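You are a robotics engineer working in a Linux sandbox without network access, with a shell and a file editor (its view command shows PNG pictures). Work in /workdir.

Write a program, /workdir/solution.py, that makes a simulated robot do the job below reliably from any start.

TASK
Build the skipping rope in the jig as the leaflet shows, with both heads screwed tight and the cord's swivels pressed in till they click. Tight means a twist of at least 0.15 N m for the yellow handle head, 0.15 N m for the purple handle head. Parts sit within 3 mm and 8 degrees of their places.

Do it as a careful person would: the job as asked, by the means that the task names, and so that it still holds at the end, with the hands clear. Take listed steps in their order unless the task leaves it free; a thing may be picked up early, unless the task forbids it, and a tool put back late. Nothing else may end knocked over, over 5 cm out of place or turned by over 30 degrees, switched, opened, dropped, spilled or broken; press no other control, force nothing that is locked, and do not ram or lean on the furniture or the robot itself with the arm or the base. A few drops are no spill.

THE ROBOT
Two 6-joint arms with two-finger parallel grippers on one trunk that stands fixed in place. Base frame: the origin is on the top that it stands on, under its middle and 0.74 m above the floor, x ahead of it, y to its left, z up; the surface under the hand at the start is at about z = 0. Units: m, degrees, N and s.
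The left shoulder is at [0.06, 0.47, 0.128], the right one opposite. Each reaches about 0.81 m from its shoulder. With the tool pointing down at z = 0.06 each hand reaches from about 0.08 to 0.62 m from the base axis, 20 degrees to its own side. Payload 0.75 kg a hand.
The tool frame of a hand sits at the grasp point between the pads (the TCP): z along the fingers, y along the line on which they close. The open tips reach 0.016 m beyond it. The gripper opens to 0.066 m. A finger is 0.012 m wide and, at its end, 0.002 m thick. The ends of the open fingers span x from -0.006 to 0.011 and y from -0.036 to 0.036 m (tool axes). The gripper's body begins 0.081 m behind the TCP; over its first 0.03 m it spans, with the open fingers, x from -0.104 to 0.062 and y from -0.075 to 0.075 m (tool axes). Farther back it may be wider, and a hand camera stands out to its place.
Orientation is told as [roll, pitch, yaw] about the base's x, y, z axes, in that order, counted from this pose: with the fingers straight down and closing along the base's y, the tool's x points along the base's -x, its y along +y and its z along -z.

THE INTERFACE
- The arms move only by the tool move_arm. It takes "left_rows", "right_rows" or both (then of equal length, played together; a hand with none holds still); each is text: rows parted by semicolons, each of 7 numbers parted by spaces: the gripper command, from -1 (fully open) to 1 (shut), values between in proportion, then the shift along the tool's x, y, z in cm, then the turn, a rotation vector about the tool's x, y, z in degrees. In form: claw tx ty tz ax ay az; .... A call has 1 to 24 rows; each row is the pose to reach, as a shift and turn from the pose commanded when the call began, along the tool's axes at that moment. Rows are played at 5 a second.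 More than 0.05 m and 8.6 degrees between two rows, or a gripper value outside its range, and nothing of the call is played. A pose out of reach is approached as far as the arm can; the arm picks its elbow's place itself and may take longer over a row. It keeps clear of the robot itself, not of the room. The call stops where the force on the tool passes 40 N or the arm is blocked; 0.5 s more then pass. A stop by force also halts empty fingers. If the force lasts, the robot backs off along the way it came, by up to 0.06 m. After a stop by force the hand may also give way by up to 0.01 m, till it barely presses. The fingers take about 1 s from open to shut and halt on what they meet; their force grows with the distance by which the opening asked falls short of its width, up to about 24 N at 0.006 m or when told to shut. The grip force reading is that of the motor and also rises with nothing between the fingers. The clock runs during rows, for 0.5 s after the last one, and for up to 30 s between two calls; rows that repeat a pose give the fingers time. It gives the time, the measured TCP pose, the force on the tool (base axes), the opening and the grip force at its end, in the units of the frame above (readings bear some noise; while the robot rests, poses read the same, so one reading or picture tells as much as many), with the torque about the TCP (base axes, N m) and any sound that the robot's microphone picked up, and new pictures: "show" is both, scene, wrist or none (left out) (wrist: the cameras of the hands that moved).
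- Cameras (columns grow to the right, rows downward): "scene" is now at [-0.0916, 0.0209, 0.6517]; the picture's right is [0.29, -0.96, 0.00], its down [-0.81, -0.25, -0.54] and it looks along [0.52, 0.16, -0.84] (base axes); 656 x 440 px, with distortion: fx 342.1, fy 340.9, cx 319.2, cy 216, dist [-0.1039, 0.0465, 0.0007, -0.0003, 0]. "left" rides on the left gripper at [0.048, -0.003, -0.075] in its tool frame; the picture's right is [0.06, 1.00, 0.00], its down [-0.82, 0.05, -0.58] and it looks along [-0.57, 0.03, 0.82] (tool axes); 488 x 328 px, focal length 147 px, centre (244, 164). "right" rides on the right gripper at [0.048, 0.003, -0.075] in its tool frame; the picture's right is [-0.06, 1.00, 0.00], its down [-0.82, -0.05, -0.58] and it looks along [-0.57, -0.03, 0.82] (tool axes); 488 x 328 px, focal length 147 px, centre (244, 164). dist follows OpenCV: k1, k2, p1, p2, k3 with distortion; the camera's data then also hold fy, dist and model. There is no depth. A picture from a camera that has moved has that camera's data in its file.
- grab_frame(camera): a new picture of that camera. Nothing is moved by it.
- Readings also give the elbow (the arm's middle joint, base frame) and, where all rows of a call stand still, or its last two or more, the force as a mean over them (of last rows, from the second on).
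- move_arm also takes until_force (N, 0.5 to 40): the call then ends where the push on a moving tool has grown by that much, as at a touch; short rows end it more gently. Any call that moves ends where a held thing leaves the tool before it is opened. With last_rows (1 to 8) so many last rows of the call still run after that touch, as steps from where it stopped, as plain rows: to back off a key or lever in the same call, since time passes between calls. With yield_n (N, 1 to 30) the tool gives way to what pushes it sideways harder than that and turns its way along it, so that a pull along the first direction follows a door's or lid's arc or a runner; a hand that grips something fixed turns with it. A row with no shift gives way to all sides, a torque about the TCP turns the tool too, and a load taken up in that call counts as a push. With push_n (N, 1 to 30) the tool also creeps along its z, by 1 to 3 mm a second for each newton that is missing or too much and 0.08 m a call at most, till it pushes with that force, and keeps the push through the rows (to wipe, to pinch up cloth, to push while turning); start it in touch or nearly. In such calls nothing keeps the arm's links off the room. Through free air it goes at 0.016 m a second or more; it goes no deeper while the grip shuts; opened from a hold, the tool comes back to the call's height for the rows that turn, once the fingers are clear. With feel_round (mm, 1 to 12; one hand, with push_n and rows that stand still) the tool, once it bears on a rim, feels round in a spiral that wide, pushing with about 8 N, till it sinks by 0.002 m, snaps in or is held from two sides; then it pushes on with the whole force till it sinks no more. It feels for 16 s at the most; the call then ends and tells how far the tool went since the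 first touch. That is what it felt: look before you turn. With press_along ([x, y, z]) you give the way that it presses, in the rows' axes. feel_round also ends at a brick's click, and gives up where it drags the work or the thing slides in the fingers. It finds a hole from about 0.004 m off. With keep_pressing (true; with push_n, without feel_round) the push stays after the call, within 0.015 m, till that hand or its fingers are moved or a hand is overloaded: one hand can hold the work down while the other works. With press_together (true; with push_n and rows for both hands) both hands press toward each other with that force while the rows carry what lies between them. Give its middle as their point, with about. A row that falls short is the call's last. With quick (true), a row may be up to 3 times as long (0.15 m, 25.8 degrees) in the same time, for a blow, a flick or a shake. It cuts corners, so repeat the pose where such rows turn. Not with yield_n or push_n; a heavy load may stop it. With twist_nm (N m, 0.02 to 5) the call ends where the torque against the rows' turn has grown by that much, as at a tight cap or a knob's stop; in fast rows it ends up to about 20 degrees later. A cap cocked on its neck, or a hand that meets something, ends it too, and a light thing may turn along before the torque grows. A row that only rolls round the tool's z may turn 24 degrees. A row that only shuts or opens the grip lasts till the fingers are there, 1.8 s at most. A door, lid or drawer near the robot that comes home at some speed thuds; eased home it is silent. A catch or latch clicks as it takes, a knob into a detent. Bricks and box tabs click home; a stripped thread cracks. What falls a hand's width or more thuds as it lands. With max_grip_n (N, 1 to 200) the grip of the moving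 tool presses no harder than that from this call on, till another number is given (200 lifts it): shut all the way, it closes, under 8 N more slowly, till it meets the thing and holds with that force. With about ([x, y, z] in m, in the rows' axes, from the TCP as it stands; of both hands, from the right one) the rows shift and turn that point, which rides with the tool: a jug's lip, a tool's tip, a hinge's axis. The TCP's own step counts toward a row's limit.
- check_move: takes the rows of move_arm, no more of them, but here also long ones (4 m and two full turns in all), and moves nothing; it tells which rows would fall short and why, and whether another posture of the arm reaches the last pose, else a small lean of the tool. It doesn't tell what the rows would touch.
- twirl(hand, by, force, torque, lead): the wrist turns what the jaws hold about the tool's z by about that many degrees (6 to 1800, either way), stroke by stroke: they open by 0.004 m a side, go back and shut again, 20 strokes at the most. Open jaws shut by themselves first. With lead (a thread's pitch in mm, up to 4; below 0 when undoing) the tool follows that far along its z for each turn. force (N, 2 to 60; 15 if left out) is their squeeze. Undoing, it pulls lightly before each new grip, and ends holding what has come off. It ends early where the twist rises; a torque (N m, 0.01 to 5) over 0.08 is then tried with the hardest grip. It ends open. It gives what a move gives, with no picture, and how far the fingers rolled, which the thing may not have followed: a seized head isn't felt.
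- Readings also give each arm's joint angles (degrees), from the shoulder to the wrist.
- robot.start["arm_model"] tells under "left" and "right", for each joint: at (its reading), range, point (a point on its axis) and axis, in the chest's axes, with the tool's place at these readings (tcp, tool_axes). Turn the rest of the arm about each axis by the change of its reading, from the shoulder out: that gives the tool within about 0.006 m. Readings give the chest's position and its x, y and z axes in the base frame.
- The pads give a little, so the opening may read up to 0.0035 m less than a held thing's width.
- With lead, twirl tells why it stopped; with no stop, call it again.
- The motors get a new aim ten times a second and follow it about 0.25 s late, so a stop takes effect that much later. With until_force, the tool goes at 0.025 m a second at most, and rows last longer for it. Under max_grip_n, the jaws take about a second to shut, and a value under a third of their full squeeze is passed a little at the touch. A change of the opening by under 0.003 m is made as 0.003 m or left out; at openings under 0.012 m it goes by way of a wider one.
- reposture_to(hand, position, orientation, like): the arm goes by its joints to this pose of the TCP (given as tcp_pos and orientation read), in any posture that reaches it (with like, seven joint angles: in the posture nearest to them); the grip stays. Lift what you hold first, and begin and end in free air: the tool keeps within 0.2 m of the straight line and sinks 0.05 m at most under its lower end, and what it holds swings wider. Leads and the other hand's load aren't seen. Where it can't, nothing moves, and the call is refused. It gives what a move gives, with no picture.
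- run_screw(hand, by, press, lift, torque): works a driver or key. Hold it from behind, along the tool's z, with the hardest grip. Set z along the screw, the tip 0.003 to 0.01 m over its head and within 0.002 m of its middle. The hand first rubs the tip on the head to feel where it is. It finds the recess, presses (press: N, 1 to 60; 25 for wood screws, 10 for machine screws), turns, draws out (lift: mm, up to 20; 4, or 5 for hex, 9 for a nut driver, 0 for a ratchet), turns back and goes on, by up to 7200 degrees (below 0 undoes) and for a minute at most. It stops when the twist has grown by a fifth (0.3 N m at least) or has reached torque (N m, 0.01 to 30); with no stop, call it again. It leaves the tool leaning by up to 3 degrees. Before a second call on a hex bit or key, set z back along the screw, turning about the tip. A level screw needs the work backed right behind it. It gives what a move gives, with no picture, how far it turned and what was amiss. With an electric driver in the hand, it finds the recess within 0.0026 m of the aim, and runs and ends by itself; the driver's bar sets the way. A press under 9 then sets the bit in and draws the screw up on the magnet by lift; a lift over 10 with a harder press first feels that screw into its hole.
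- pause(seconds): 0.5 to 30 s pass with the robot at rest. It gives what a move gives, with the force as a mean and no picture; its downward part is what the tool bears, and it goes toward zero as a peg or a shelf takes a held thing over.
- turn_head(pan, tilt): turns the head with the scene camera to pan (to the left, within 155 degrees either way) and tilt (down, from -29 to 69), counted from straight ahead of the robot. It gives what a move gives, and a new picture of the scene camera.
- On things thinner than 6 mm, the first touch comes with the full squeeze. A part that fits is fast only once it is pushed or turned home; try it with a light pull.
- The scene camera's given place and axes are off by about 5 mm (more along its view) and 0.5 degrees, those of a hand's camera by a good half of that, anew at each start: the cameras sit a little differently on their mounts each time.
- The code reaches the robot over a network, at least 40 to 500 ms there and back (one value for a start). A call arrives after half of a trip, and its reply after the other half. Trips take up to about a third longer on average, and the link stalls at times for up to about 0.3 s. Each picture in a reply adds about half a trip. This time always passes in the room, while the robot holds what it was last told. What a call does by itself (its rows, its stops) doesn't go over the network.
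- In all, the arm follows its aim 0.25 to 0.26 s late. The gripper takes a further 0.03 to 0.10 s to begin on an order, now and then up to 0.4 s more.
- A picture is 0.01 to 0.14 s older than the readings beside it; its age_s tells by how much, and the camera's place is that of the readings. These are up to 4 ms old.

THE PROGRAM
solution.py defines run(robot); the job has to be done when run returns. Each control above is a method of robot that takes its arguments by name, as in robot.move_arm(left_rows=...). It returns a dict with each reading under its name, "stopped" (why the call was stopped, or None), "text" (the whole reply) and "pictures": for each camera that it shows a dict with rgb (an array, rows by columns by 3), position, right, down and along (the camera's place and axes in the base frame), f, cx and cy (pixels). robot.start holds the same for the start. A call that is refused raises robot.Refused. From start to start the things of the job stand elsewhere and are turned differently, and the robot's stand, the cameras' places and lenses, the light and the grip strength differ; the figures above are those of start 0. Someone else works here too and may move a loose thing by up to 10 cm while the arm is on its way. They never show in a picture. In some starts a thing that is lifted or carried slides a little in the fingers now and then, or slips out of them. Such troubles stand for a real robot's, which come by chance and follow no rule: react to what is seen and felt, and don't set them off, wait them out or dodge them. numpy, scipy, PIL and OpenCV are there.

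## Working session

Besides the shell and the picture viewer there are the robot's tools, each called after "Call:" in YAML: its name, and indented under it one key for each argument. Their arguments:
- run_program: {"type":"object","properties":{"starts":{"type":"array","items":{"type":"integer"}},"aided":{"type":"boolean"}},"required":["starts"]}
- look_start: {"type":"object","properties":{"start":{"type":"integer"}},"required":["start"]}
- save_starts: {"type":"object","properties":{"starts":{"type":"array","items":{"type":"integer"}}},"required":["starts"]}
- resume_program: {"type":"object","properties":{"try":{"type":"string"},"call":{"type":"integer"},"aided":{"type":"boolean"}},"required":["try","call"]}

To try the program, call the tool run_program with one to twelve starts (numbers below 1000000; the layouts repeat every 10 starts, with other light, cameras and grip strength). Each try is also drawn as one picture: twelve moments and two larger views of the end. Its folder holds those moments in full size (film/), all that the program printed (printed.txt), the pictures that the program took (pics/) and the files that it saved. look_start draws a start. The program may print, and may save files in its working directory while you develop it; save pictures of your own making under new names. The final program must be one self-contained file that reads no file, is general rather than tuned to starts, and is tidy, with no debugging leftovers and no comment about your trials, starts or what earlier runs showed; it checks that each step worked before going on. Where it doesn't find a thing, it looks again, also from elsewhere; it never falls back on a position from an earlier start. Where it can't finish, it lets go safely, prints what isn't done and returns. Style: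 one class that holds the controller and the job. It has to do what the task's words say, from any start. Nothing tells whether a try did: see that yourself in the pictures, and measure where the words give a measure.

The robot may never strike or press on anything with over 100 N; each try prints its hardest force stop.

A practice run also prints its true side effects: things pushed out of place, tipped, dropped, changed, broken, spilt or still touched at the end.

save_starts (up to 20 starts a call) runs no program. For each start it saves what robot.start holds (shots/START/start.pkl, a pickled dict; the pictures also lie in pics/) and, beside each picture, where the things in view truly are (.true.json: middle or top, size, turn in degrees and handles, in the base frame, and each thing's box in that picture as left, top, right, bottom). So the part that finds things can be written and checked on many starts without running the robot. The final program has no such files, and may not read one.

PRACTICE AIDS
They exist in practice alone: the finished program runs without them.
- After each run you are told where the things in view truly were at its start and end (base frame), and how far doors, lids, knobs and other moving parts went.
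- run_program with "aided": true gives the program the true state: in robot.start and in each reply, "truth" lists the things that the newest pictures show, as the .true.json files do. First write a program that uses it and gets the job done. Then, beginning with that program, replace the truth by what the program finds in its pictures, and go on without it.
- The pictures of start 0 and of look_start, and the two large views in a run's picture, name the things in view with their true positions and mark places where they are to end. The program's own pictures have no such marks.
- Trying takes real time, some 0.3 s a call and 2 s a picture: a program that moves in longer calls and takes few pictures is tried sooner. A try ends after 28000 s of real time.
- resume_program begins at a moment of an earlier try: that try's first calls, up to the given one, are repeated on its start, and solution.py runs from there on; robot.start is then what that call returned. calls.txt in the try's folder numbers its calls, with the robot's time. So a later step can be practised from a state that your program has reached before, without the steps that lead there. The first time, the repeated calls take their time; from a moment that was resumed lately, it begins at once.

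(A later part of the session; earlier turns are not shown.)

Call:
run_program:
  starts: [40,41,42,43,44,45,47,48,49]
  aided: true

```text
start 40: the program ran to its end; ended at 932 s after 641 calls; force stops 0; side effects: none; picture: runs/022_start40/film.png
truly, at the start (base frame, m): yellow handle core middle [0.171, -0.078, 0.072], turned -57.0 degrees; purple handle core middle [0.138, -0.027, 0.072], turned -57.0 degrees; purple foam ring middle [0.187, 0.432, 0.009], turned -127.0 degrees; yellow foam ring middle [0.25, 0.513, 0.009], turned -87.0 degrees; purple foam ring middle [0.321, 0.307, 0.009], turned -94.0 degrees; yellow foam ring middle [0.387, 0.358, 0.009], turned -58.0 degrees; yellow foam ring middle [0.245, 0.424, 0.009], turned -69.0 degrees; purple foam ring middle [0.26, 0.293, 0.009], turned -85.0 degrees; yellow foam ring middle [0.323, 0.525, 0.009], turned -107.0 degrees; purple foam ring middle [0.5, 0.174, 0.009], turned -66.0 degrees; yellow foam ring middle [0.376, 0.503, 0.009], turned -112.0 degrees; purple foam ring middle [0.373, 0.421, 0.009], turned -108.0 degrees; skip counter middle [0.462, 0.349, 0.017], turned -67.0 degrees; yellow handle head middle [0.459, 0.294, 0.019], turned -94.0 degrees; yellow swivel middle [0.204, -0.128, 0.026], turned -57.0 degrees; purple handle head middle [0.455, 0.469, 0.019], turned -88.0 degrees
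truly, at the end (base frame, m): yellow handle core middle [0.338, 0.188, 0.076], turned -1.0 degrees; purple handle core middle [0.338, 0.092, 0.076], turned 0.0 degrees; purple foam ring middle [0.187, 0.432, 0.009], turned -127.0 degrees; yellow foam ring middle [0.25, 0.513, 0.009], turned -87.0 degrees; purple foam ring middle [0.321, 0.307, 0.009], turned -94.0 degrees; yellow foam ring middle [0.383, 0.361, 0.009], turned -57.0 degrees; yellow foam ring middle [0.245, 0.424, 0.009], turned -69.0 degrees; purple foam ring middle [0.26, 0.293, 0.009], turned -85.0 degrees; yellow foam ring middle [0.323, 0.525, 0.009], turned -107.0 degrees; purple foam ring middle [0.5, 0.174, 0.009], turned -66.0 degrees; yellow foam ring middle [0.376, 0.503, 0.009], turned -112.0 degrees; purple foam ring middle [0.373, 0.421, 0.009], turned -108.0 degrees; skip counter middle [0.464, 0.349, 0.017], turned -66.0 degrees; yellow handle head middle [0.338, 0.188, 0.153], turned 111.0 degrees; yellow swivel middle [0.232, -0.077, 0.009], turned -100.0 degrees; purple handle head middle [0.338, 0.092, 0.153], turned 54.0 degrees

start 41: the program ran to its end; ended at 574 s after 417 calls; force stops 0; side effects: none; picture: runs/022_start41/film.png
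truly, at the start (base frame, m): yellow handle core middle [0.194, -0.056, 0.072], turned -129.0 degrees; purple handle core middle [0.231, -0.009, 0.072], turned -129.0 degrees; purple foam ring middle [0.219, 0.41, 0.009], turned -97.0 degrees; yellow foam ring middle [0.252, 0.494, 0.009], turned -121.0 degrees; purple foam ring middle [0.388, 0.205, 0.009], turned -127.0 degrees; yellow foam ring middle [0.287, 0.3, 0.009], turned -88.0 degrees; yellow foam ring middle [0.459, 0.387, 0.009], turned -57.0 degrees; purple foam ring middle [0.181, 0.328, 0.009], turned -78.0 degrees; yellow foam ring middle [0.346, 0.566, 0.009], turned -81.0 degrees; purple foam ring middle [0.29, 0.248, 0.009], turned -69.0 degrees; yellow foam ring middle [0.37, 0.407, 0.009], turned -128.0 degrees; purple foam ring middle [0.357, 0.345, 0.009], turned -99.0 degrees; skip counter middle [0.458, 0.307, 0.017], turned -121.0 degrees; yellow handle head middle [0.501, 0.249, 0.019], turned -73.0 degrees; yellow swivel middle [0.156, -0.103, 0.026], turned -129.0 degrees; purple handle head middle [0.431, 0.516, 0.019], turned -93.0 degrees
truly, at the end (base frame, m): yellow handle core middle [0.338, 0.188, 0.076], turned -1.0 degrees; purple handle core middle [0.338, 0.092, 0.076], turned -2.0 degrees; purple foam ring middle [0.219, 0.41, 0.009], turned -97.0 degrees; yellow foam ring middle [0.252, 0.494, 0.009], turned -121.0 degrees; purple foam ring middle [0.388, 0.205, 0.009], turned -127.0 degrees; yellow foam ring middle [0.287, 0.3, 0.009], turned -88.0 degrees; yellow foam ring middle [0.459, 0.387, 0.009], turned -57.0 degrees; purple foam ring middle [0.181, 0.328, 0.009], turned -78.0 degrees; yellow foam ring middle [0.346, 0.566, 0.009], turned -81.0 degrees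; purple foam ring middle [0.29, 0.248, 0.009], turned -69.0 degrees; yellow foam ring middle [0.368, 0.408, 0.009], turned -127.0 degrees; purple foam ring middle [0.357, 0.345, 0.009], turned -99.0 degrees; skip counter middle [0.458, 0.307, 0.017], turned -121.0 degrees; yellow handle head middle [0.338, 0.188, 0.153], turned 119.0 degrees; yellow swivel middle [0.32, 0.025, 0.009], turned 83.0 degrees; purple handle head middle [0.338, 0.092, 0.153], turned 51.0 degrees

start 42: the program ran to its end; ended at 427 s after 291 calls; force stops 0; side effects: none; picture: runs/022_start42/film.png
truly, at the start (base frame, m): yellow handle core middle [0.182, -0.1, 0.072], turned -114.0 degrees; purple handle core middle [0.207, -0.045, 0.072], turned -114.0 degrees; purple foam ring middle [0.2, 0.507, 0.009], turned -68.0 degrees; yellow foam ring middle [0.259, 0.549, 0.009], turned -108.0 degrees; purple foam ring middle [0.196, 0.234, 0.009], turned -69.0 degrees; yellow foam ring middle [0.457, 0.242, 0.009], turned -104.0 degrees; yellow foam ring middle [0.269, 0.299, 0.009], turned -94.0 degrees; purple foam ring middle [0.214, 0.341, 0.009], turned -66.0 degrees; yellow foam ring middle [0.446, 0.571, 0.009], turned -67.0 degrees; purple foam ring middle [0.412, 0.308, 0.009], turned -101.0 degrees; yellow foam ring middle [0.369, 0.362, 0.009], turned -58.0 degrees; purple foam ring middle [0.36, 0.307, 0.009], turned -94.0 degrees; skip counter middle [0.424, 0.361, 0.017], turned -91.0 degrees; yellow handle head middle [0.379, 0.239, 0.019], turned -66.0 degrees; yellow swivel middle [0.158, -0.155, 0.026], turned -114.0 degrees; purple handle head middle [0.437, 0.493, 0.019], turned -99.0 degrees
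truly, at the end (base frame, m): yellow handle core middle [0.338, 0.188, 0.076], turned -1.0 degrees; purple handle core middle [0.246, 0.113, 0.022], turned 46.0 degrees; purple foam ring middle [0.2, 0.507, 0.009], turned -68.0 degrees; yellow foam ring middle [0.259, 0.549, 0.009], turned -108.0 degrees; purple foam ring middle [0.196, 0.234, 0.009], turned -69.0 degrees; yellow foam ring middle [0.457, 0.242, 0.009], turned -104.0 degrees; yellow foam ring middle [0.269, 0.299, 0.009], turned -94.0 degrees; purple foam ring middle [0.214, 0.341, 0.009], turned -66.0 degrees; yellow foam ring middle [0.446, 0.571, 0.009], turned -67.0 degrees; purple foam ring middle [0.412, 0.308, 0.009], turned -101.0 degrees; yellow foam ring middle [0.369, 0.362, 0.009], turned -58.0 degrees; purple foam ring middle [0.36, 0.307, 0.009], turned -94.0 degrees; skip counter middle [0.424, 0.361, 0.017], turned -91.0 degrees; yellow handle head middle [0.379, 0.239, 0.019], turned -66.0 degrees; yellow swivel middle [0.158, -0.153, 0.026], turned -114.0 degrees; purple handle head middle [0.437, 0.493, 0.019], turned -99.0 degrees

start 43: the program ran to its end; ended at 809 s after 556 calls; force stops 0; side effects: none; picture: runs/022_start43/film.png
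truly, at the start (base frame, m): yellow handle core middle [0.289, -0.131, 0.072], turned -94.0 degrees; purple handle core middle [0.294, -0.071, 0.072], turned -94.0 degrees; purple foam ring middle [0.283, 0.486, 0.009], turned -87.0 degrees; yellow foam ring middle [0.361, 0.574, 0.009], turned -87.0 degrees; purple foam ring middle [0.234, 0.233, 0.009], turned -109.0 degrees; yellow foam ring middle [0.276, 0.305, 0.009], turned -66.0 degrees; yellow foam ring middle [0.356, 0.361, 0.009], turned -98.0 degrees; purple foam ring middle [0.238, 0.376, 0.009], turned -76.0 degrees; yellow foam ring middle [0.19, 0.574, 0.009], turned -84.0 degrees; purple foam ring middle [0.339, 0.294, 0.009], turned -101.0 degrees; yellow foam ring middle [0.384, 0.466, 0.009], turned -56.0 degrees; purple foam ring middle [0.326, 0.428, 0.009], turned -57.0 degrees; skip counter middle [0.446, 0.398, 0.017], turned -61.0 degrees; yellow handle head middle [0.455, 0.221, 0.019], turned -115.0 degrees; yellow swivel middle [0.285, -0.191, 0.026], turned -94.0 degrees; purple handle head middle [0.451, 0.506, 0.019], turned -64.0 degrees
truly, at the end (base frame, m): purple handle core middle [0.293, -0.071, 0.072], turned -94.0 degrees; purple foam ring middle [0.283, 0.486, 0.009], turned -87.0 degrees; yellow foam ring middle [0.361, 0.574, 0.009], turned -87.0 degrees; purple foam ring middle [0.338, 0.188, 0.074], turned -36.0 degrees; yellow foam ring middle [0.338, 0.189, 0.057], turned -79.0 degrees; yellow foam ring middle [0.338, 0.188, 0.091], turned -124.0 degrees; purple foam ring middle [0.238, 0.376, 0.009], turned -76.0 degrees; yellow foam ring middle [0.19, 0.574, 0.009], turned -84.0 degrees; purple foam ring middle [0.338, 0.188, 0.04], turned 137.0 degrees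; yellow foam ring middle [0.384, 0.466, 0.009], turned -56.0 degrees; purple foam ring middle [0.326, 0.428, 0.009], turned -57.0 degrees; skip counter middle [0.338, 0.188, 0.117], turned -88.0 degrees; yellow handle head middle [0.338, 0.188, 0.153], turned 16.0 degrees; yellow swivel middle [0.285, -0.19, 0.026], turned -94.0 degrees; purple handle head middle [0.451, 0.506, 0.019], turned -64.0 degrees; purple swivel middle [0.281, -0.245, 0.026], turned -94.0 degrees

start 44: the program ran to its end; ended at 877 s after 557 calls; force stops 0; side effects: none; picture: runs/022_start44/film.png
truly, at the start (base frame, m): yellow handle core middle [0.317, -0.108, 0.072], turned -78.0 degrees; purple handle core middle [0.305, -0.049, 0.072], turned -78.0 degrees; purple foam ring middle [0.313, 0.483, 0.009], turned -117.0 degrees; yellow foam ring middle [0.242, 0.524, 0.009], turned -69.0 degrees; purple foam ring middle [0.282, 0.194, 0.009], turned -127.0 degrees; yellow foam ring middle [0.422, 0.245, 0.009], turned -95.0 degrees; yellow foam ring middle [0.353, 0.39, 0.009], turned -111.0 degrees; purple foam ring middle [0.29, 0.286, 0.009], turned -111.0 degrees; yellow foam ring middle [0.386, 0.558, 0.009], turned -63.0 degrees; purple foam ring middle [0.363, 0.311, 0.009], turned -73.0 degrees; yellow foam ring middle [0.471, 0.496, 0.009], turned -114.0 degrees; purple foam ring middle [0.233, 0.323, 0.009], turned -115.0 degrees; skip counter middle [0.468, 0.436, 0.017], turned -99.0 degrees; yellow handle head middle [0.531, 0.184, 0.019], turned -57.0 degrees; yellow swivel middle [0.329, -0.167, 0.026], turned -78.0 degrees; purple handle head middle [0.443, 0.337, 0.019], turned -62.0 degrees
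truly, at the end (base frame, m): purple handle core middle [0.305, -0.048, 0.072], turned -79.0 degrees; purple foam ring middle [0.313, 0.484, 0.009], turned -118.0 degrees; yellow foam ring middle [0.242, 0.524, 0.009], turned -69.0 degrees; purple foam ring middle [0.338, 0.188, 0.04], turned -18.0 degrees; yellow foam ring middle [0.338, 0.188, 0.057], turned 70.0 degrees; yellow foam ring middle [0.338, 0.188, 0.091], turned 131.0 degrees; purple foam ring middle [0.338, 0.188, 0.074], turned 171.0 degrees; yellow foam ring middle [0.386, 0.558, 0.009], turned -63.0 degrees; purple foam ring middle [0.363, 0.311, 0.009], turned -73.0 degrees; yellow foam ring middle [0.471, 0.496, 0.009], turned -114.0 degrees; purple foam ring middle [0.233, 0.323, 0.009], turned -115.0 degrees; skip counter middle [0.338, 0.188, 0.117], turned -91.0 degrees; yellow handle head middle [0.338, 0.188, 0.153], turned 74.0 degrees; yellow swivel middle [0.329, -0.166, 0.026], turned -78.0 degrees; purple handle head middle [0.443, 0.337, 0.019], turned -62.0 degrees; purple swivel middle [0.339, -0.22, 0.026], turned -78.0 degrees

start 45: the program ran to its end; ended at 437 s after 328 calls; force stops 0; side effects: none; picture: runs/022_start45/film.png
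truly, at the start (base frame, m): yellow handle core middle [0.273, -0.12, 0.072], turned -66.0 degrees; purple handle core middle [0.248, -0.066, 0.072], turned -66.0 degrees; purple foam ring middle [0.248, 0.513, 0.009], turned -100.0 degrees; yellow foam ring middle [0.467, 0.515, 0.009], turned -97.0 degrees; purple foam ring middle [0.209, 0.217, 0.009], turned -92.0 degrees; yellow foam ring middle [0.265, 0.31, 0.009], turned -123.0 degrees; yellow foam ring middle [0.373, 0.369, 0.009], turned -116.0 degrees; purple foam ring middle [0.252, 0.4, 0.009], turned -64.0 degrees; yellow foam ring middle [0.335, 0.57, 0.009], turned -87.0 degrees; purple foam ring middle [0.295, 0.254, 0.009], turned -95.0 degrees; yellow foam ring middle [0.34, 0.498, 0.009], turned -106.0 degrees; purple foam ring middle [0.185, 0.429, 0.009], turned -108.0 degrees; skip counter middle [0.455, 0.39, 0.017], turned -93.0 degrees; yellow handle head middle [0.415, 0.222, 0.019], turned -78.0 degrees; yellow swivel middle [0.297, -0.175, 0.026], turned -66.0 degrees; purple handle head middle [0.44, 0.45, 0.019], turned -128.0 degrees
truly, at the end (base frame, m): yellow handle core middle [0.338, 0.188, 0.076], turned -1.0 degrees; purple handle core middle [0.338, 0.092, 0.076], turned -90.0 degrees; purple foam ring middle [0.248, 0.513, 0.009], turned -100.0 degrees; yellow foam ring middle [0.467, 0.515, 0.009], turned -97.0 degrees; purple foam ring middle [0.209, 0.217, 0.009], turned -92.0 degrees; yellow foam ring middle [0.265, 0.31, 0.009], turned -123.0 degrees; yellow foam ring middle [0.372, 0.369, 0.009], turned -116.0 degrees; purple foam ring middle [0.252, 0.4, 0.009], turned -64.0 degrees; yellow foam ring middle [0.335, 0.57, 0.009], turned -87.0 degrees; purple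 foam ring middle [0.295, 0.254, 0.009], turned -95.0 degrees; yellow foam ring middle [0.34, 0.498, 0.009], turned -106.0 degrees; purple foam ring middle [0.185, 0.429, 0.009], turned -108.0 degrees; skip counter middle [0.455, 0.391, 0.017], turned -94.0 degrees; yellow handle head middle [0.338, 0.188, 0.153], turned 67.0 degrees; yellow swivel middle [0.445, 0.051, 0.009], turned 62.0 degrees; purple handle head middle [0.402, 0.377, 0.016], turned -7.0 degrees

start 47: the program ran to its end; ended at 446 s after 276 calls; force stops 2, the hardest at 52 N; side effects: none; picture: runs/022_start47/film.png
truly, at the start (base frame, m): yellow handle core middle [0.168, -0.106, 0.072], turned -96.0 degrees; purple handle core middle [0.174, -0.046, 0.072], turned -96.0 degrees; purple foam ring middle [0.437, 0.519, 0.009], turned -119.0 degrees; yellow foam ring middle [0.383, 0.569, 0.009], turned -107.0 degrees; purple foam ring middle [0.201, 0.267, 0.009], turned -83.0 degrees; yellow foam ring middle [0.265, 0.253, 0.009], turned -64.0 degrees; yellow foam ring middle [0.271, 0.309, 0.009], turned -87.0 degrees; purple foam ring middle [0.181, 0.316, 0.009], turned -93.0 degrees; yellow foam ring middle [0.243, 0.587, 0.009], turned -94.0 degrees; purple foam ring middle [0.331, 0.285, 0.009], turned -87.0 degrees; yellow foam ring middle [0.25, 0.374, 0.009], turned -116.0 degrees; purple foam ring middle [0.186, 0.396, 0.009], turned -69.0 degrees; skip counter middle [0.426, 0.367, 0.017], turned -115.0 degrees; yellow handle head middle [0.434, 0.262, 0.019], turned -114.0 degrees; yellow swivel middle [0.161, -0.165, 0.026], turned -96.0 degrees; purple handle head middle [0.47, 0.465, 0.019], turned -85.0 degrees
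truly, at the end (base frame, m): yellow handle core middle [0.338, 0.188, 0.076], turned 90.0 degrees; purple handle core middle [0.197, 0.127, 0.012], turned -27.0 degrees; purple foam ring middle [0.437, 0.519, 0.009], turned -119.0 degrees; yellow foam ring middle [0.383, 0.569, 0.009], turned -107.0 degrees; purple foam ring middle [0.201, 0.267, 0.009], turned -83.0 degrees; yellow foam ring middle [0.265, 0.253, 0.009], turned -64.0 degrees; yellow foam ring middle [0.271, 0.309, 0.009], turned -87.0 degrees; purple foam ring middle [0.181, 0.316, 0.009], turned -93.0 degrees; yellow foam ring middle [0.243, 0.587, 0.009], turned -94.0 degrees; purple foam ring middle [0.331, 0.285, 0.009], turned -87.0 degrees; yellow foam ring middle [0.25, 0.374, 0.009], turned -116.0 degrees; purple foam ring middle [0.186, 0.396, 0.009], turned -69.0 degrees; skip counter middle [0.426, 0.367, 0.017], turned -115.0 degrees; yellow handle head middle [0.434, 0.262, 0.019], turned -114.0 degrees; yellow swivel middle [0.161, -0.161, 0.026], turned -96.0 degrees; purple handle head middle [0.482, 0.465, 0.019], turned -77.0 degrees

start 48: the program ran to its end; ended at 221 s after 145 calls; force stops 0; side effects: none; picture: runs/022_start48/film.png
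truly, at the start (base frame, m): yellow handle core middle [0.292, -0.102, 0.072], turned -92.0 degrees; purple handle core middle [0.294, -0.042, 0.072], turned -92.0 degrees; purple foam ring middle [0.195, 0.508, 0.009], turned -107.0 degrees; yellow foam ring middle [0.266, 0.476, 0.009], turned -101.0 degrees; purple foam ring middle [0.179, 0.195, 0.009], turned -50.0 degrees; yellow foam ring middle [0.217, 0.251, 0.009], turned -61.0 degrees; yellow foam ring middle [0.226, 0.305, 0.009], turned -107.0 degrees; purple foam ring middle [0.334, 0.406, 0.009], turned -89.0 degrees; yellow foam ring middle [0.291, 0.603, 0.009], turned -103.0 degrees; purple foam ring middle [0.352, 0.209, 0.009], turned -82.0 degrees; yellow foam ring middle [0.319, 0.533, 0.009], turned -82.0 degrees; purple foam ring middle [0.375, 0.349, 0.009], turned -68.0 degrees; skip counter middle [0.428, 0.362, 0.017], turned -85.0 degrees; yellow handle head middle [0.425, 0.303, 0.019], turned -85.0 degrees; yellow swivel middle [0.29, -0.162, 0.026], turned -92.0 degrees; purple handle head middle [0.388, 0.475, 0.019], turned -81.0 degrees
truly, at the end (base frame, m): yellow handle core middle [0.288, 0.188, 0.076], turned 1.0 degrees; purple handle core middle [0.294, -0.042, 0.072], turned -92.0 degrees; purple foam ring middle [0.195, 0.508, 0.009], turned -107.0 degrees; yellow foam ring middle [0.266, 0.476, 0.009], turned -101.0 degrees; purple foam ring middle [0.179, 0.195, 0.009], turned -50.0 degrees; yellow foam ring middle [0.217, 0.251, 0.009], turned -61.0 degrees; yellow foam ring middle [0.226, 0.305, 0.009], turned -107.0 degrees; purple foam ring middle [0.334, 0.406, 0.009], turned -89.0 degrees; yellow foam ring middle [0.291, 0.603, 0.009], turned -103.0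 degrees; purple foam ring middle [0.346, 0.225, 0.014], turned -19.0 degrees; yellow foam ring middle [0.319, 0.533, 0.009], turned -82.0 degrees; purple foam ring middle [0.375, 0.349, 0.009], turned -68.0 degrees; skip counter middle [0.428, 0.362, 0.017], turned -85.0 degrees; yellow handle head middle [0.425, 0.303, 0.019], turned -85.0 degrees; yellow swivel middle [0.29, -0.162, 0.026], turned -92.0 degrees; purple handle head middle [0.388, 0.475, 0.019], turned -81.0 degrees

start 49: the program ran to its end; ended at 157 s after 88 calls; force stops 0; side effects: none; picture: runs/022_start49/film.png
truly, at the start (base frame, m): yellow handle core middle [0.184, -0.09, 0.072], turned -114.0 degrees; purple handle core middle [0.208, -0.035, 0.072], turned -114.0 degrees; purple foam ring middle [0.435, 0.377, 0.009], turned -127.0 degrees; yellow foam ring middle [0.26, 0.478, 0.009], turned -100.0 degrees; purple foam ring middle [0.449, 0.213, 0.009], turned -88.0 degrees; yellow foam ring middle [0.257, 0.286, 0.009], turned -96.0 degrees; yellow foam ring middle [0.305, 0.305, 0.009], turned -90.0 degrees; purple foam ring middle [0.225, 0.364, 0.009], turned -85.0 degrees; yellow foam ring middle [0.381, 0.577, 0.009], turned -64.0 degrees; purple foam ring middle [0.379, 0.341, 0.009], turned -101.0 degrees; yellow foam ring middle [0.389, 0.502, 0.009], turned -85.0 degrees; purple foam ring middle [0.337, 0.439, 0.009], turned -113.0 degrees; skip counter middle [0.454, 0.437, 0.017], turned -95.0 degrees; yellow handle head middle [0.437, 0.287, 0.019], turned -105.0 degrees; yellow swivel middle [0.16, -0.145, 0.026], turned -114.0 degrees; purple handle head middle [0.445, 0.497, 0.019], turned -104.0 degrees
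truly, at the end (base frame, m): yellow handle core middle [0.236, 0.034, 0.023], turned 18.0 degrees; purple handle core middle [0.274, 0.098, 0.012], turned 151.0 degrees; purple foam ring middle [0.435, 0.377, 0.009], turned -127.0 degrees; yellow foam ring middle [0.26, 0.478, 0.009], turned -100.0 degrees; purple foam ring middle [0.449, 0.213, 0.009], turned -88.0 degrees; yellow foam ring middle [0.257, 0.286, 0.009], turned -96.0 degrees; yellow foam ring middle [0.305, 0.305, 0.009], turned -90.0 degrees; purple foam ring middle [0.225, 0.364, 0.009], turned -85.0 degrees; yellow foam ring middle [0.381, 0.577, 0.009], turned -64.0 degrees; purple foam ring middle [0.379, 0.341, 0.009], turned -101.0 degrees; yellow foam ring middle [0.389, 0.502, 0.009], turned -85.0 degrees; purple foam ring middle [0.337, 0.439, 0.009], turned -113.0 degrees; skip counter middle [0.454, 0.437, 0.017], turned -95.0 degrees; yellow handle head middle [0.437, 0.287, 0.019], turned -105.0 degrees; yellow swivel middle [0.16, -0.145, 0.026], turned -114.0 degrees; purple handle head middle [0.445, 0.497, 0.019], turned -104.0 degrees
```

```bash
cd /workdir; for s in 42 47 49 48; do echo == $s; grep -E "^(DROP|grasp|true|put_down|SETBACK|FAILED|MARK)|force|blocked" runs/022_start$s/out.txt | grep -v "has slipped" | sed 's/the commanded pose.*one//; s/purple/p/g; s/yellow/y/g' | awk '/^true/{printf " | %s",$0; next} {printf "\n%s",substr($0,1,150)}' | awk '/^DROP/{f=1} f' | awk '{k=$0; sub(/ [0-9]+ /," ",k); if(k!=p) print; p=k}' | head -24; done
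```

```text
== 42
DROP 48 p core [305.3 48.5 147.3] t[-22.9 -21.2] h40
grasp 55 p core 75 3 mid [ 72.6 -186.6 12.3] axis [ 6.7 7.4 -0.7] | true [0.26, 0.002, 0.068] yaw -124.0 tilt 0
grasp 62 p core 32 2 mid [313.8 49.2 3.4] axis [ 6.9 7.2 -1. ] | true [0.26, 0.002, 0.068] yaw -124.0 tilt 0
SETBACK 62 there is no way to take hold of the p core ['set_core', 'fetch', '_grasp', 'grasp']
grasp 64 p core 32 2 mid [313.8 49.2 3.4] axis [ 6.9 7.2 -1. ] | true [0.26, 0.002, 0.068] yaw -124.0 tilt 0
SETBACK 64 there is no way to take hold of the p core ['set_core', 'fetch', '_grasp', 'grasp']
grasp 66 p core 32 2 mid [313.8 49.2 3.4] axis [ 6.9 7.2 -1. ] | true [0.26, 0.002, 0.068] yaw -124.0 tilt 0
SETBACK 66 there is no way to take hold of the p core ['set_core', 'fetch', '_grasp', 'grasp']
grasp 68 p core 32 2 mid [313.8 49.2 3.4] axis [ 6.9 7.2 -1. ] | true [0.26, 0.002, 0.068] yaw -124.0 tilt 0
SETBACK 68 there is no way to take hold of the p core ['set_core', 'fetch', '_grasp', 'grasp']
FAILED p core there is no way to take hold of the p core
grasp 74 y core 32 2 mid [189.9 -99.8 72.5] axis [-0. -0. 10.] | true [0.182, -0.1, 0.072] yaw -114.0 tilt 0
DROP 92 y core [277.6 57.7 142.2] t[-15.2 -27.8] h60
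grasp 99 y core 0 6 mid [262.5 53.3 18.1] axis [4.2 9.1 0. ] | true [0.254, 0.057, 0.012] yaw 113.0 tilt 94
grasp 107 y core 75 3 mid [261.9 55.1 13.1] axis [ 4.1 9.1 -0.7] | true [0.254, 0.057, 0.012] yaw 113.0 tilt 94
put_down 118 y core 91 | true [0.312, 0.482, 0.012] yaw -34.0 tilt 94
grasp 133 y core 0 6 mid [322.9 482. 13.8] axis [-1.8 -9.8 -1. ] | true [0.312, 0.482, 0.012] yaw -34.0 tilt 94
put_down 143 y core 49 | true [0.332, 0.538, 0.068] yaw 26.0 tilt 0
grasp 159 y core 32 2 mid [343.3 538.2 68.5] axis [ 0. 0. 10.] | true [0.332, 0.538, 0.068] yaw 26.0 tilt 0
DROP 170 y core [345.6 344. 131.1] t[-16.9 -25. ] h55
grasp 180 y core 32 2 mid [345.6 437.9 68.5] axis [-0. -0. 10.] | true [0.335, 0.437, 0.068] yaw 23.0 tilt 0
MARK done 289
== 47
DROP 42 p core [249.5 17. 136.2] t[ 9.3 -28.7] h106
grasp 52 p core 32 2 mid [206.8 -29.9 68.5] axis [ 0. -0. 10.] | true [0.195, -0.027, 0.088] yaw -93.0 tilt 0
grasp 60 p core 32 2 mid [197.1 -28. 68.5] axis [ 0. -0. 10.] | true [0.195, -0.027, 0.088] yaw -93.0 tilt 0
DROP 74 p core [266.5 28.9 128. ] t[-12.4 -28.5] h66
grasp 79 p core 32 2 mid [ 86.8 -198.7 12. ] axis [ 5.9 8.1 -0.7] | true [0.231, 0.005, 0.068] yaw -108.0 tilt 0
SETBACK 79 there is no way to take hold of the p core ['set_core', 'fetch', '_grasp', 'grasp']
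grasp 81 p core 32 2 mid [ 86.8 -198.7 12. ] axis [ 5.9 8.1 -0.7] | true [0.231, 0.005, 0.068] yaw -108.0 tilt 0
SETBACK 81 there is no way to take hold of the p core ['set_core', 'fetch', '_grasp', 'grasp']
grasp 83 p core 32 2 mid [ 86.8 -198.7 12. ] axis [ 5.9 8.1 -0.7] | true [0.231, 0.005, 0.068] yaw -108.0 tilt 0
SETBACK 83 there is no way to take hold of the p core ['set_core', 'fetch', '_grasp', 'grasp']
FAILED p core there is no way to take hold of the p core
grasp 88 y core 32 2 mid [ 171. -105.7 72.5] axis [-0.1 -0. 10. ] | true [0.168, -0.104, 0.072] yaw -96.0 tilt 0
DROP 101 y core [309.6 132.8 143.9] t[-24. -19.] h35
grasp 108 y core 75 3 mid [256.8 150.3 9.6] axis [ 4.7 8.8 -0.7] | true [0.256, 0.152, 0.012] yaw -38.0 tilt 94
put_down 122 y core 106 | true [0.263, 0.468, 0.012] yaw -105.0 tilt 94
grasp 136 y core 0 6 mid [267.1 468.3 12.1] axis [10. -0. -0.6] | true [0.263, 0.468, 0.012] yaw -105.0 tilt 94
> 144 257.3 move_arm left {} [0.2954, 0.4687, 0.0297] F[-1.1, -0.3, 5.0] M[-0.01, -0.71, -0.03] w0.0445 g0.1 ['stops so far: 1, the hardest at 44 N', 
SETBACK 144 the left hand stopped: stopped in row 8 (left hand): the force on the tool passed its limit at 44 N (the readings are from after the stop)
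grasp 148 y core 0 6 mid [266.6 468.3 12.3] axis [10. -0. -0.7] | true [0.263, 0.468, 0.012] yaw -105.0 tilt 94
> 158 269.8 move_arm left {} [0.2937, 0.4698, 0.0269] F[-2.8, -0.4, 8.1] M[0.01, -1.37, 0.02] w0.0445 g0.1 ['stops so far: 2, the hardest at 52 N', 's
SETBACK 158 the left hand stopped: stopped in row 3 (left hand): the force on the tool passed its limit at 52 N (the readings are from after the stop)
grasp 162 y core 0 6 mid [266.6 468.3 12.1] axis [10. -0. -0.7] | true [0.263, 0.468, 0.012] yaw -105.0 tilt 94
put_down 174 y core 50 | true [0.268, 0.465, 0.068] yaw -164.0 tilt 0
grasp 190 y core 32 2 mid [271.3 466. 68.5] axis [-0. 0. 10.] | true [0.268, 0.465, 0.068] yaw -164.0 tilt 0
== 49
DROP 44 p core [319.2 79.2 141.3] t[ 18.8 -24.9] h128
grasp 52 p core 32 2 mid [282. 107.2 8.7] axis [ 2. 9.7 -1.1] | true [0.274, 0.098, 0.012] yaw 151.0 tilt 94
SETBACK 52 there is no way to take hold of the p core ['set_core', 'fetch', '_grasp', 'grasp']
grasp 54 p core 32 2 mid [282. 107.2 8.7] axis [ 2. 9.7 -1.1] | true [0.274, 0.098, 0.012] yaw 151.0 tilt 94
SETBACK 54 there is no way to take hold of the p core ['set_core', 'fetch', '_grasp', 'grasp']
grasp 56 p core 32 2 mid [282. 107.2 8.7] axis [ 2. 9.7 -1.1] | true [0.274, 0.098, 0.012] yaw 151.0 tilt 94
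SETBACK 56 there is no way to take hold of the p core ['set_core', 'fetch', '_grasp', 'grasp']
grasp 58 p core 32 2 mid [282. 107.2 8.7] axis [ 2. 9.7 -1.1] | true [0.274, 0.098, 0.012] yaw 151.0 tilt 94
SETBACK 58 there is no way to take hold of the p core ['set_core', 'fetch', '_grasp', 'grasp']
FAILED p core there is no way to take hold of the p core
grasp 61 y core 32 2 mid [188.3 -82.4 72.3] axis [-0.1 -0. 10. ] | true [0.184, -0.09, 0.072] yaw -114.0 tilt 0
DROP 74 y core [232.1 -6.9 136.8] t[ 22.5 -19.7] h137
grasp 82 y core 32 2 mid [249.4 41.1 6.9] axis [ 2.6 9.5 -1.7] | true [0.236, 0.034, 0.023] yaw 18.0 tilt 105
SETBACK 82 there is no way to take hold of the y core ['set_core', 'fetch', '_grasp', 'grasp']
grasp 84 y core 32 2 mid [249.4 41.1 6.9] axis [ 2.6 9.5 -1.7] | true [0.236, 0.034, 0.023] yaw 18.0 tilt 105
SETBACK 84 there is no way to take hold of the y core ['set_core', 'fetch', '_grasp', 'grasp']
grasp 86 y core 32 2 mid [249.4 41.1 6.9] axis [ 2.6 9.5 -1.7] | true [0.236, 0.034, 0.023] yaw 18.0 tilt 105
SETBACK 86 there is no way to take hold of the y core ['set_core', 'fetch', '_grasp', 'grasp']
grasp 88 y core 32 2 mid [249.4 41.1 6.9] axis [ 2.6 9.5 -1.7] | true [0.236, 0.034, 0.023] yaw 18.0 tilt 105
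SETBACK 88 there is no way to take hold of the y core ['set_core', 'fetch', '_grasp', 'grasp']
FAILED y core there is no way to take hold of the y core
== 48
DROP 114 p ring [315.8 206.2 181.7] t[ 0.3 -0.5] h147
grasp 130 p ring 0 4 mid [352. 235.1 8.5] axis [ 0. 0. 10.] | true [0.346, 0.225, 0.014] yaw -19.0 tilt 90
grasp 136 p ring 0 4 mid [346. 235.3 14.5] axis [3.2 9.5 0. ] | true [0.346, 0.225, 0.014] yaw -19.0 tilt 90
SETBACK 136 there is no way to take hold of the p ring ['stack', 'fetch', '_grasp', 'grasp']
grasp 138 p ring 0 4 mid [346. 235.3 14.5] axis [3.2 9.5 0. ] | true [0.346, 0.225, 0.014] yaw -19.0 tilt 90
SETBACK 138 there is no way to take hold of the p ring ['stack', 'fetch', '_grasp', 'grasp']
grasp 140 p ring 0 4 mid [346. 235.3 14.5] axis [3.2 9.5 0. ] | true [0.346, 0.225, 0.014] yaw -19.0 tilt 90
SETBACK 140 there is no way to take hold of the p ring ['stack', 'fetch', '_grasp', 'grasp']
grasp 142 p ring 0 4 mid [346. 235.3 14.5] axis [3.2 9.5 0. ] | true [0.346, 0.225, 0.014] yaw -19.0 tilt 90
SETBACK 142 there is no way to take hold of the p ring ['stack', 'fetch', '_grasp', 'grasp']
FAILED p ring there is no way to take hold of the p ring
```

```bash
cd /workdir && ls && wc -l src/* dev/*.py && cat dev/mk.sh && cat src/a_head.py
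```

```text
__pycache__
dev
pics
runs
shots
solution.py
src
src_021
start0
v
   293 src/a_head.py
   515 src/b_est.py
   229 src/c_move.py
   477 src/d_job.py
    18 dev/a1.py
    54 dev/a2.py
    32 dev/a3.py
    47 dev/a4.py
    40 dev/base.py
    19 dev/base2.py
   147 dev/bundle.py
    49 dev/dry.py
    17 dev/e1.py
    16 dev/e2.py
    16 dev/e3.py
    23 dev/e4.py
     8 dev/ed.py
    37 dev/fit.py
    57 dev/geo.py
    18 dev/mont.py
    12 dev/off.py
    28 dev/prof.py
    48 dev/prof2.py
     9 dev/raw.py
     8 dev/sm.py
    24 dev/t1.py
    22 dev/t2.py
    17 dev/t3.py
    17 dev/t4.py
    15 dev/t5.py
    13 dev/t6.py
     7 dev/t7.py
     6 dev/t8.py
     9 dev/t9.py
   124 dev/wrap.py
    18 dev/x1.py
    40 dev/x2.py
    31 dev/x3.py
    21 dev/x4.py
     8 dev/x5.py
     8 dev/x6.py
     5 dev/x7.py
     9 dev/x8.py
    14 dev/x9.py
  2625 total
cd /workdir; cat src/a_head.py src/b_est.py src/c_move.py src/d_job.py dev/wrap.py dev/$1.py > solution.py; python3 -m py_compile solution.py
"""Builds the skipping rope in its jig, in the order of the leaflet.

One Kalman estimate holds the errors of both arms and of the cameras together
with the poses of all things. Each picture refines it by fitting the outlines of
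the things' known shapes, and all moves are planned in the frame so corrected.
Lengths are in metres and angles in radians; a pose is a 4 x 4 matrix.
"""
import itertools
from types import SimpleNamespace as Record

import cv2
import numpy as np
from scipy.spatial import KDTree
from scipy.spatial.transform import Rotation

MM = 0.001
DEG = np.pi / 180
UP = np.array([0.0, 0.0, 1.0])
JOINTS = [0, 1, 3, 4, 5, 6]     # the real ones among the seven that are reported
FRICTION = np.array([0.18, 0.55, 0.42, 0.25, 0.22, 0.25]) * DEG     # how far each joint trails its aim
OPEN = 66 * MM
STROKE = 160 * DEG      # how far the wrist rolls to either side when screwing
LIFT = 25 * MM          # how far a part is first lifted straight up
TWIST = 0.28            # N m at the wrist: the 0.15 asked for, the joint's friction, and some to spare
HOVER = 6 * MM          # how high over its place a part is lined up
STAND_OFF = 55 * MM     # from where a hand takes its last look at a part


# ------------------------------------------------------------------ geometry

def turn(vector):
    """The rotation matrix of a rotation vector."""
    return cv2.Rodrigues(np.array(vector, float))[0]


def pose(position=(0, 0, 0), rotation=np.eye(3)):
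    frame = np.eye(4)
    frame[:3, :3], frame[:3, 3] = rotation, position
    return frame


def apply(frame, points):
    return np.asarray(points) @ frame[:3, :3].T + frame[:3, 3]


def gap(first, second):
    """The shift and the rotation vector that lead from one pose to another."""
    rotation = Rotation.from_matrix(second[:3, :3] @ first[:3, :3].T)
    return np.r_[second[:3, 3] - first[:3, 3], rotation.as_rotvec()]


def moved(frame, step):
    """A pose after a step of the kind that gap returns."""
    return pose(frame[:3, 3] + step[:3], turn(step[3:6]) @ frame[:3, :3])


def raised(frame, height):
    return pose(height * UP) @ frame


def standing(position, heading=0.0):
    return pose(position, turn(heading * UP))


def spun(degrees):
    return standing((0, 0, 0), degrees * DEG)


def pointing(position, heading, lean=0.0):
    """A tool pose with the fingers down, or leaning out towards the heading."""
    return pose(position, turn(heading * UP) @ turn([0, -lean, 0]) @ np.diag([-1.0, 1.0, -1.0]))


def bearing(vector):
    return np.arctan2(vector[1], vector[0])


def is_lying(frame):
    return abs(frame[2, 2]) < 0.7


def wrapped(angle, period=2 * np.pi):
    return (angle + period / 2) % period - period / 2


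def ramped(values):
    """The lowest sequence that stays above the given one and changes by 15 mm a step at most."""
    steps = np.arange(len(values))
    return (values - 15 * MM * np.abs(steps - steps[:, None])).max(1)


def length(vectors):
    return np.linalg.norm(vectors, axis=-1)


# -------------------------------------------------------------------- shapes

def lathe(*profile):
    """Points of a round solid, from (radius, height) pairs in mm."""
    angles = np.linspace(0, 2 * np.pi, 48, endpoint=False)
    return np.array([[r * np.cos(a), r * np.sin(a), z] for r, z in profile for a in angles]) * MM


def block(xs, ys, zs):
    """Corners of a box, from its extents in mm."""
    return np.array(list(itertools.product(xs, ys, zs))) * MM


# A shape is a list of convex pieces, each with the tone by which its outline is found:
# "own" is the thing's colour, "any" takes whatever contrast there is, and "bore" is one end of a through hole.
SHAPES = {
    "jig": [(block((-85, 85), (-34.9, 34.9), (25.9,)), "any"),
            (block((-63.2, -32.8), (-30.2, -19.8), (26,)), "yellow"),
            (block((32.8, 63.2), (-30.2, -19.8), (26,)), "purple"),
            (block((-85, 85), (-35, 35), (0, 26)), None), (block((-103, 103), (-12, 12), (0, 6)), None)],
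    "rack": [(block((-120.2, 110.2), (-30.1, 30.1), (0, 20.2)), "wood")],
    "core": [(lathe((15, 20), (15, 24)), "own"),
             (lathe((7.7, 24), (7.7, 124.8)), "own"),
             (lathe((6.6, 124.8), (6.6, 136.2), (5.6, 137)), "own"),
             (block((-11, 11), (-11, 11), (0, 20)), "own")],
    "ring": [(lathe((13.6, 0), (15, 1.5), (15, 15.5), (13.7, 17)), "own"),
             (lathe((8.7, 0.7)), "bore"), (lathe((8.7, 16.3)), "bore")],
    "counter": [(lathe((16.4, 0), (16.9, 1), (16.9, 33), (16.4, 34)), "own"), (lathe((8.7, 33.1)), "any")],
    "head": [(lathe((15.7, 0), (15.5, 34.9), (11.8, 38)), "own"), (lathe((3.3, 36.7)), "any")],
    "swivel": [(lathe((7.5, 9), (8.45, 10.5), (8.45, 25.3), (5.3, 30)), "own"),
               (lathe((2.8, 7), (2.8, 11.5), (1.5, 13.2))[:, [0, 2, 1]] + 26 * MM * UP, "own"),
               (lathe((2.5, 0), (2.5, 9)), None)],
}
HEIGHT = {"jig": 26 * MM, "rack": 20 * MM, "core": 137 * MM, "ring": 17 * MM, "counter": 34 * MM,
          "head": 38 * MM, "swivel": 30 * MM}
POCKET = {"yellow": np.array([-48, 0, 7.8]) * MM, "purple": np.array([48, 0, 7.8]) * MM}
RACK_SLOTS = {("core", "purple"): (-90, 0, 4), ("core", "yellow"): (-30, 0, 4),
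              ("swivel", "yellow"): (30, 0, 11), ("swivel", "purple"): (90, 0, 11)}
FLANGE, HEAD_SEAT = 24 * MM, 126.3 * MM     # heights on a core
SWIVEL_SEAT = 29 * MM                       # height of the pin's tip in a head

# The leaflet's steps 3 to 8: (handle, part, colour of the part).
STACKING = [("yellow", "ring", "purple"), ("purple", "ring", "yellow"),
            ("yellow", "ring", "yellow"), ("purple", "ring", "purple"),
            ("yellow", "ring", "purple"), ("purple", "ring", "yellow"),
            ("yellow", "ring", "yellow"), ("purple", "ring", "purple"),
            ("yellow", "counter", "white"), ("purple", "ring", "yellow"),
            ("purple", "ring", "purple")]

# How parts are taken: at which height, how far the grasp point stays short of it, the jaws' width and force,
# the tool's leans and headings on the part in degrees, and how exactly the part has to be aimed at its place.
ALL_ROUND = range(0, 360, 10)
GRIPS = {
    "core": Record(height=97 * MM, short=0, width=44 * MM, force=200,
                   leans=(32, 40), headings=ALL_ROUND, aim=0.9 * MM),
    "ring": Record(height=8.5 * MM, short=10 * MM, width=44 * MM, force=5,
                   leans=(0, -12, 12, -24), headings=ALL_ROUND, aim=1.2 * MM),
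    "counter": Record(height=17 * MM, short=4 * MM, width=48 * MM, force=200,
                      leans=(0, -12, 12, -24), headings=ALL_ROUND, aim=1.1 * MM),
    "head": Record(height=19 * MM, short=4 * MM, width=46 * MM, force=200,
                   leans=(0,), headings=ALL_ROUND, aim=0.8 * MM),
    "swivel": Record(height=22 * MM, short=10 * MM, width=30 * MM, force=200,
                     leans=(20, 30, 40, 48, 55), headings=range(42, 139, 8), aim=0.6 * MM),
}

# The fixtures from above: (tone, heights, middle, half sizes, corner radius, wall), in mm.
FOOTPRINTS = {
    "jig": [("yellow", (26,), (-48, -25), (15, 5), 0, 9), ("purple", (26,), (48, -25), (15, 5), 0, 9)],
    "rack": [("wood", (2, 19), (-5, 0), (115, 30), 0, 12), ("purple", (26,), (-90, 0), (0, 0), 15, 15)],
}
TABLE = np.stack(np.meshgrid(np.arange(-40, 720, 2), np.arange(-500, 820, 2), [0], indexing="ij"), -1)[:, :, 0] * MM
TONES = {"yellow": -0.45, "purple": -0.3, "wood": -0.35, "dark": 0.3, "white": -0.15, "any": -0.1}  # with edge offsets

FINGER = np.array([[7.8, 3.47, 16], [17.71, 21.7, -30], [-2.61, 0.84, 15], [-21.85, 5.92, -40]]) * MM
KNUCKLE = np.vstack([block((-24, 25), (6, 46), (-42, -62)), FINGER[[1, 3]]])
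PALM = block((-45, 35), (-75, 75), (-78, -200))
JAW = np.vstack([block(np.linspace(-6 - 0.32 * back, 9 + 0.36 * back, 3 + back // 14),
                       np.linspace(0, 3 + 0.5 * back, 2 + back // 20), (16 - back,)) for back in range(0, 60, 7)])
GRIPPER = np.vstack([block(range(-32, 33, 8), range(-80, 81, 8), (-73, -100)),      # rail
                     block(range(34, 67, 8), range(-12, 13, 8), (-71, -92)),        # camera
                     block(range(-116, -35, 8), range(-28, 29, 8), (-93, -140)),    # housing
                     block(range(-40, 41, 20), range(-40, 41, 20), (-135, -215))])  # wrist


# ------------------------------------------------------------------ pictures

def tone_of(colours, tone):
    """How much white-balanced colours have of a tone, from 0 to 1."""
    red, green, blue = np.moveaxis(colours, -1, 0)
    level = np.maximum(np.maximum(red, green), blue) + 20
    if tone == "yellow":
        amount = (np.minimum(green, red) - blue) / level * 2 - 0.2
    elif tone == "purple":
        amount = (np.minimum(1.15 * red, blue) - green) / level / 0.3
    elif tone == "wood":
        amount = (red - blue) / level / 0.3
    elif tone == "white":
        warmth, greenness = (red - blue) / level, (green - (red + blue) / 2) / level
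        amount = np.min([10 * warmth + 1.25, 3 - 10 * warmth, 2.5 - 35 * np.abs(greenness), (level - 75) / 30], 0)
    else:
        amount = (150 - level) / 70
    return np.clip(amount, 0, 1)


def sample(image, pixels, method=cv2.INTER_LINEAR):
    """The image's values at a two-dimensional array of pixel positions."""
    return cv2.remap(image, pixels.astype(np.float32), None, method, borderMode=cv2.BORDER_REPLICATE)


def project(view, points):
    """Pixels of points that are given in the camera's own frame."""
    flat = points[..., :2] / np.maximum(points[..., 2:], MM)
    x, y = flat[..., 0], flat[..., 1]
    k1, k2, p1, p2, k3 = view.distortion
    r2 = np.minimum(x * x + y * y, 4)
    skew = np.stack([2 * p1 * x * y + p2 * (r2 + 2 * x * x), p1 * (r2 + 2 * y * y) + 2 * p2 * x * y], -1)
    return (flat * (1 + r2 * (k1 + r2 * (k2 + r2 * k3)))[..., None] + skew) * view.focal + view.centre


def in_picture(view, pixels):
    return np.all((pixels > 4) & (pixels < np.array(view.image.shape[1::-1]) - 5), axis=-1)


def trace(view, points):
    """The outline of a convex piece in the camera's frame: evenly spaced points with their normals."""
    pixels = project(view, points)
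    order = cv2.convexHull(pixels.astype(np.float32), returnPoints=False)[:, 0]
    corners, starts, ends = pixels[order], points[order], points[np.roll(order, -1)]
    sides = np.roll(corners, -1, 0) - corners
    spans = length(sides) + 1e-9
    normals = sides[:, ::-1] * [1, -1] / spans[:, None]
    walked = np.r_[0, np.cumsum(spans)]
    stops = np.linspace(0, walked[-1], int(np.clip(walked[-1] / 2, 12, 160)), endpoint=False)
    side = np.searchsorted(walked, stops, "right") - 1
    share = (stops - walked[side]) / spans[side]
    share = share * starts[side, 2] / (share * starts[side, 2] + (1 - share) * ends[side, 2])
    spots = starts[side] + share[:, None] * (ends - starts)[side]
    return Record(spots=spots, pixels=project(view, spots), normals=normals[side], depth=length(points).mean(),
                  walls=np.c_[normals, -(normals * corners).sum(1)], corners=corners,
                  low=corners.min(0), high=corners.max(0))


def prism(points, top=None, taper=0.0):
    """The upright prism around some points: its walls and its top."""
    corners = cv2.convexHull(np.float32(points[:, :2]))[:, 0]
    sides = np.roll(corners, -1, 0) - corners
    corners, sides = corners[length(sides) > MM / 2], sides[length(sides) > MM / 2]
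    normals = sides[:, ::-1] * [1, -1] / length(sides)[:, None]
    walls = np.c_[normals, np.full(len(sides), taper), -(normals * corners).sum(1)]
    return Record(walls=walls, corners=np.pad(corners, [(0, 0), (0, 1)]), top=top or points[:, 2].max())


def outside(shape, points):
    """How far points lie beyond the walls of an outline or a prism."""
    return (points @ shape.walls[:, :-1].T + shape.walls[:, -1]).max(-1)


def paint(mask, pixels, value):
    """Fills the convex hull of some pixel positions."""
    cv2.fillConvexPoly(mask, cv2.convexHull(np.int32(np.clip(pixels, -4000, 4000) * 16)), value, shift=4)


def disc(radius):
    return cv2.getStructuringElement(cv2.MORPH_ELLIPSE, (2 * radius + 1, 2 * radius + 1))


def sum_over(image, mask):
    return cv2.filter2D(np.float32(image), -1, np.float32(mask), borderType=cv2.BORDER_CONSTANT)


def mean_over(image, mask):
    return sum_over(image, mask / mask.sum())


def find_edges(image, outline, reach):
    """For each point of an outline: how far out the edge lies, in pixels, and whether there is one."""
    offsets = np.arange(-reach - 3, reach + 3.01, 0.25)
    strips = sample(image, outline.pixels[:, None] + outline.normals[:, None] * offsets[:, None], cv2.INTER_CUBIC)
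    plain = outline.tone in ("any", "white")
    levels = strips / 70 if plain else tone_of(strips, outline.tone)
    at = np.arange(12, len(offsets) - 12)
    contrast = levels[:, at - 3] + levels[:, at - 6] - levels[:, at + 3] - levels[:, at + 6]
    if plain:
        contrast = length(contrast)
    best = at[contrast.argmax(1)]
    window = np.arange(len(best))[:, None], best[:, None] + np.arange(-9, 10)

    def halfway(values):
        rise = (values - values[:, :1]) / (values[:, -1:] - values[:, :1] + 1e-6)
        return offsets[best + 9] + 0.125 - np.clip(2 * rise - 0.5, 0, 1).sum(1) / 4

    colours = strips[window]
    edges = halfway((colours * (colours[:, -2] - colours[:, 1])[:, None]).sum(2))
    if outline.tone in POCKET:
        edges = (edges + halfway(levels[window])) / 2
    return edges, (contrast.max(1) > 0.65) & (best > at[0]) & (best < at[-1])
```

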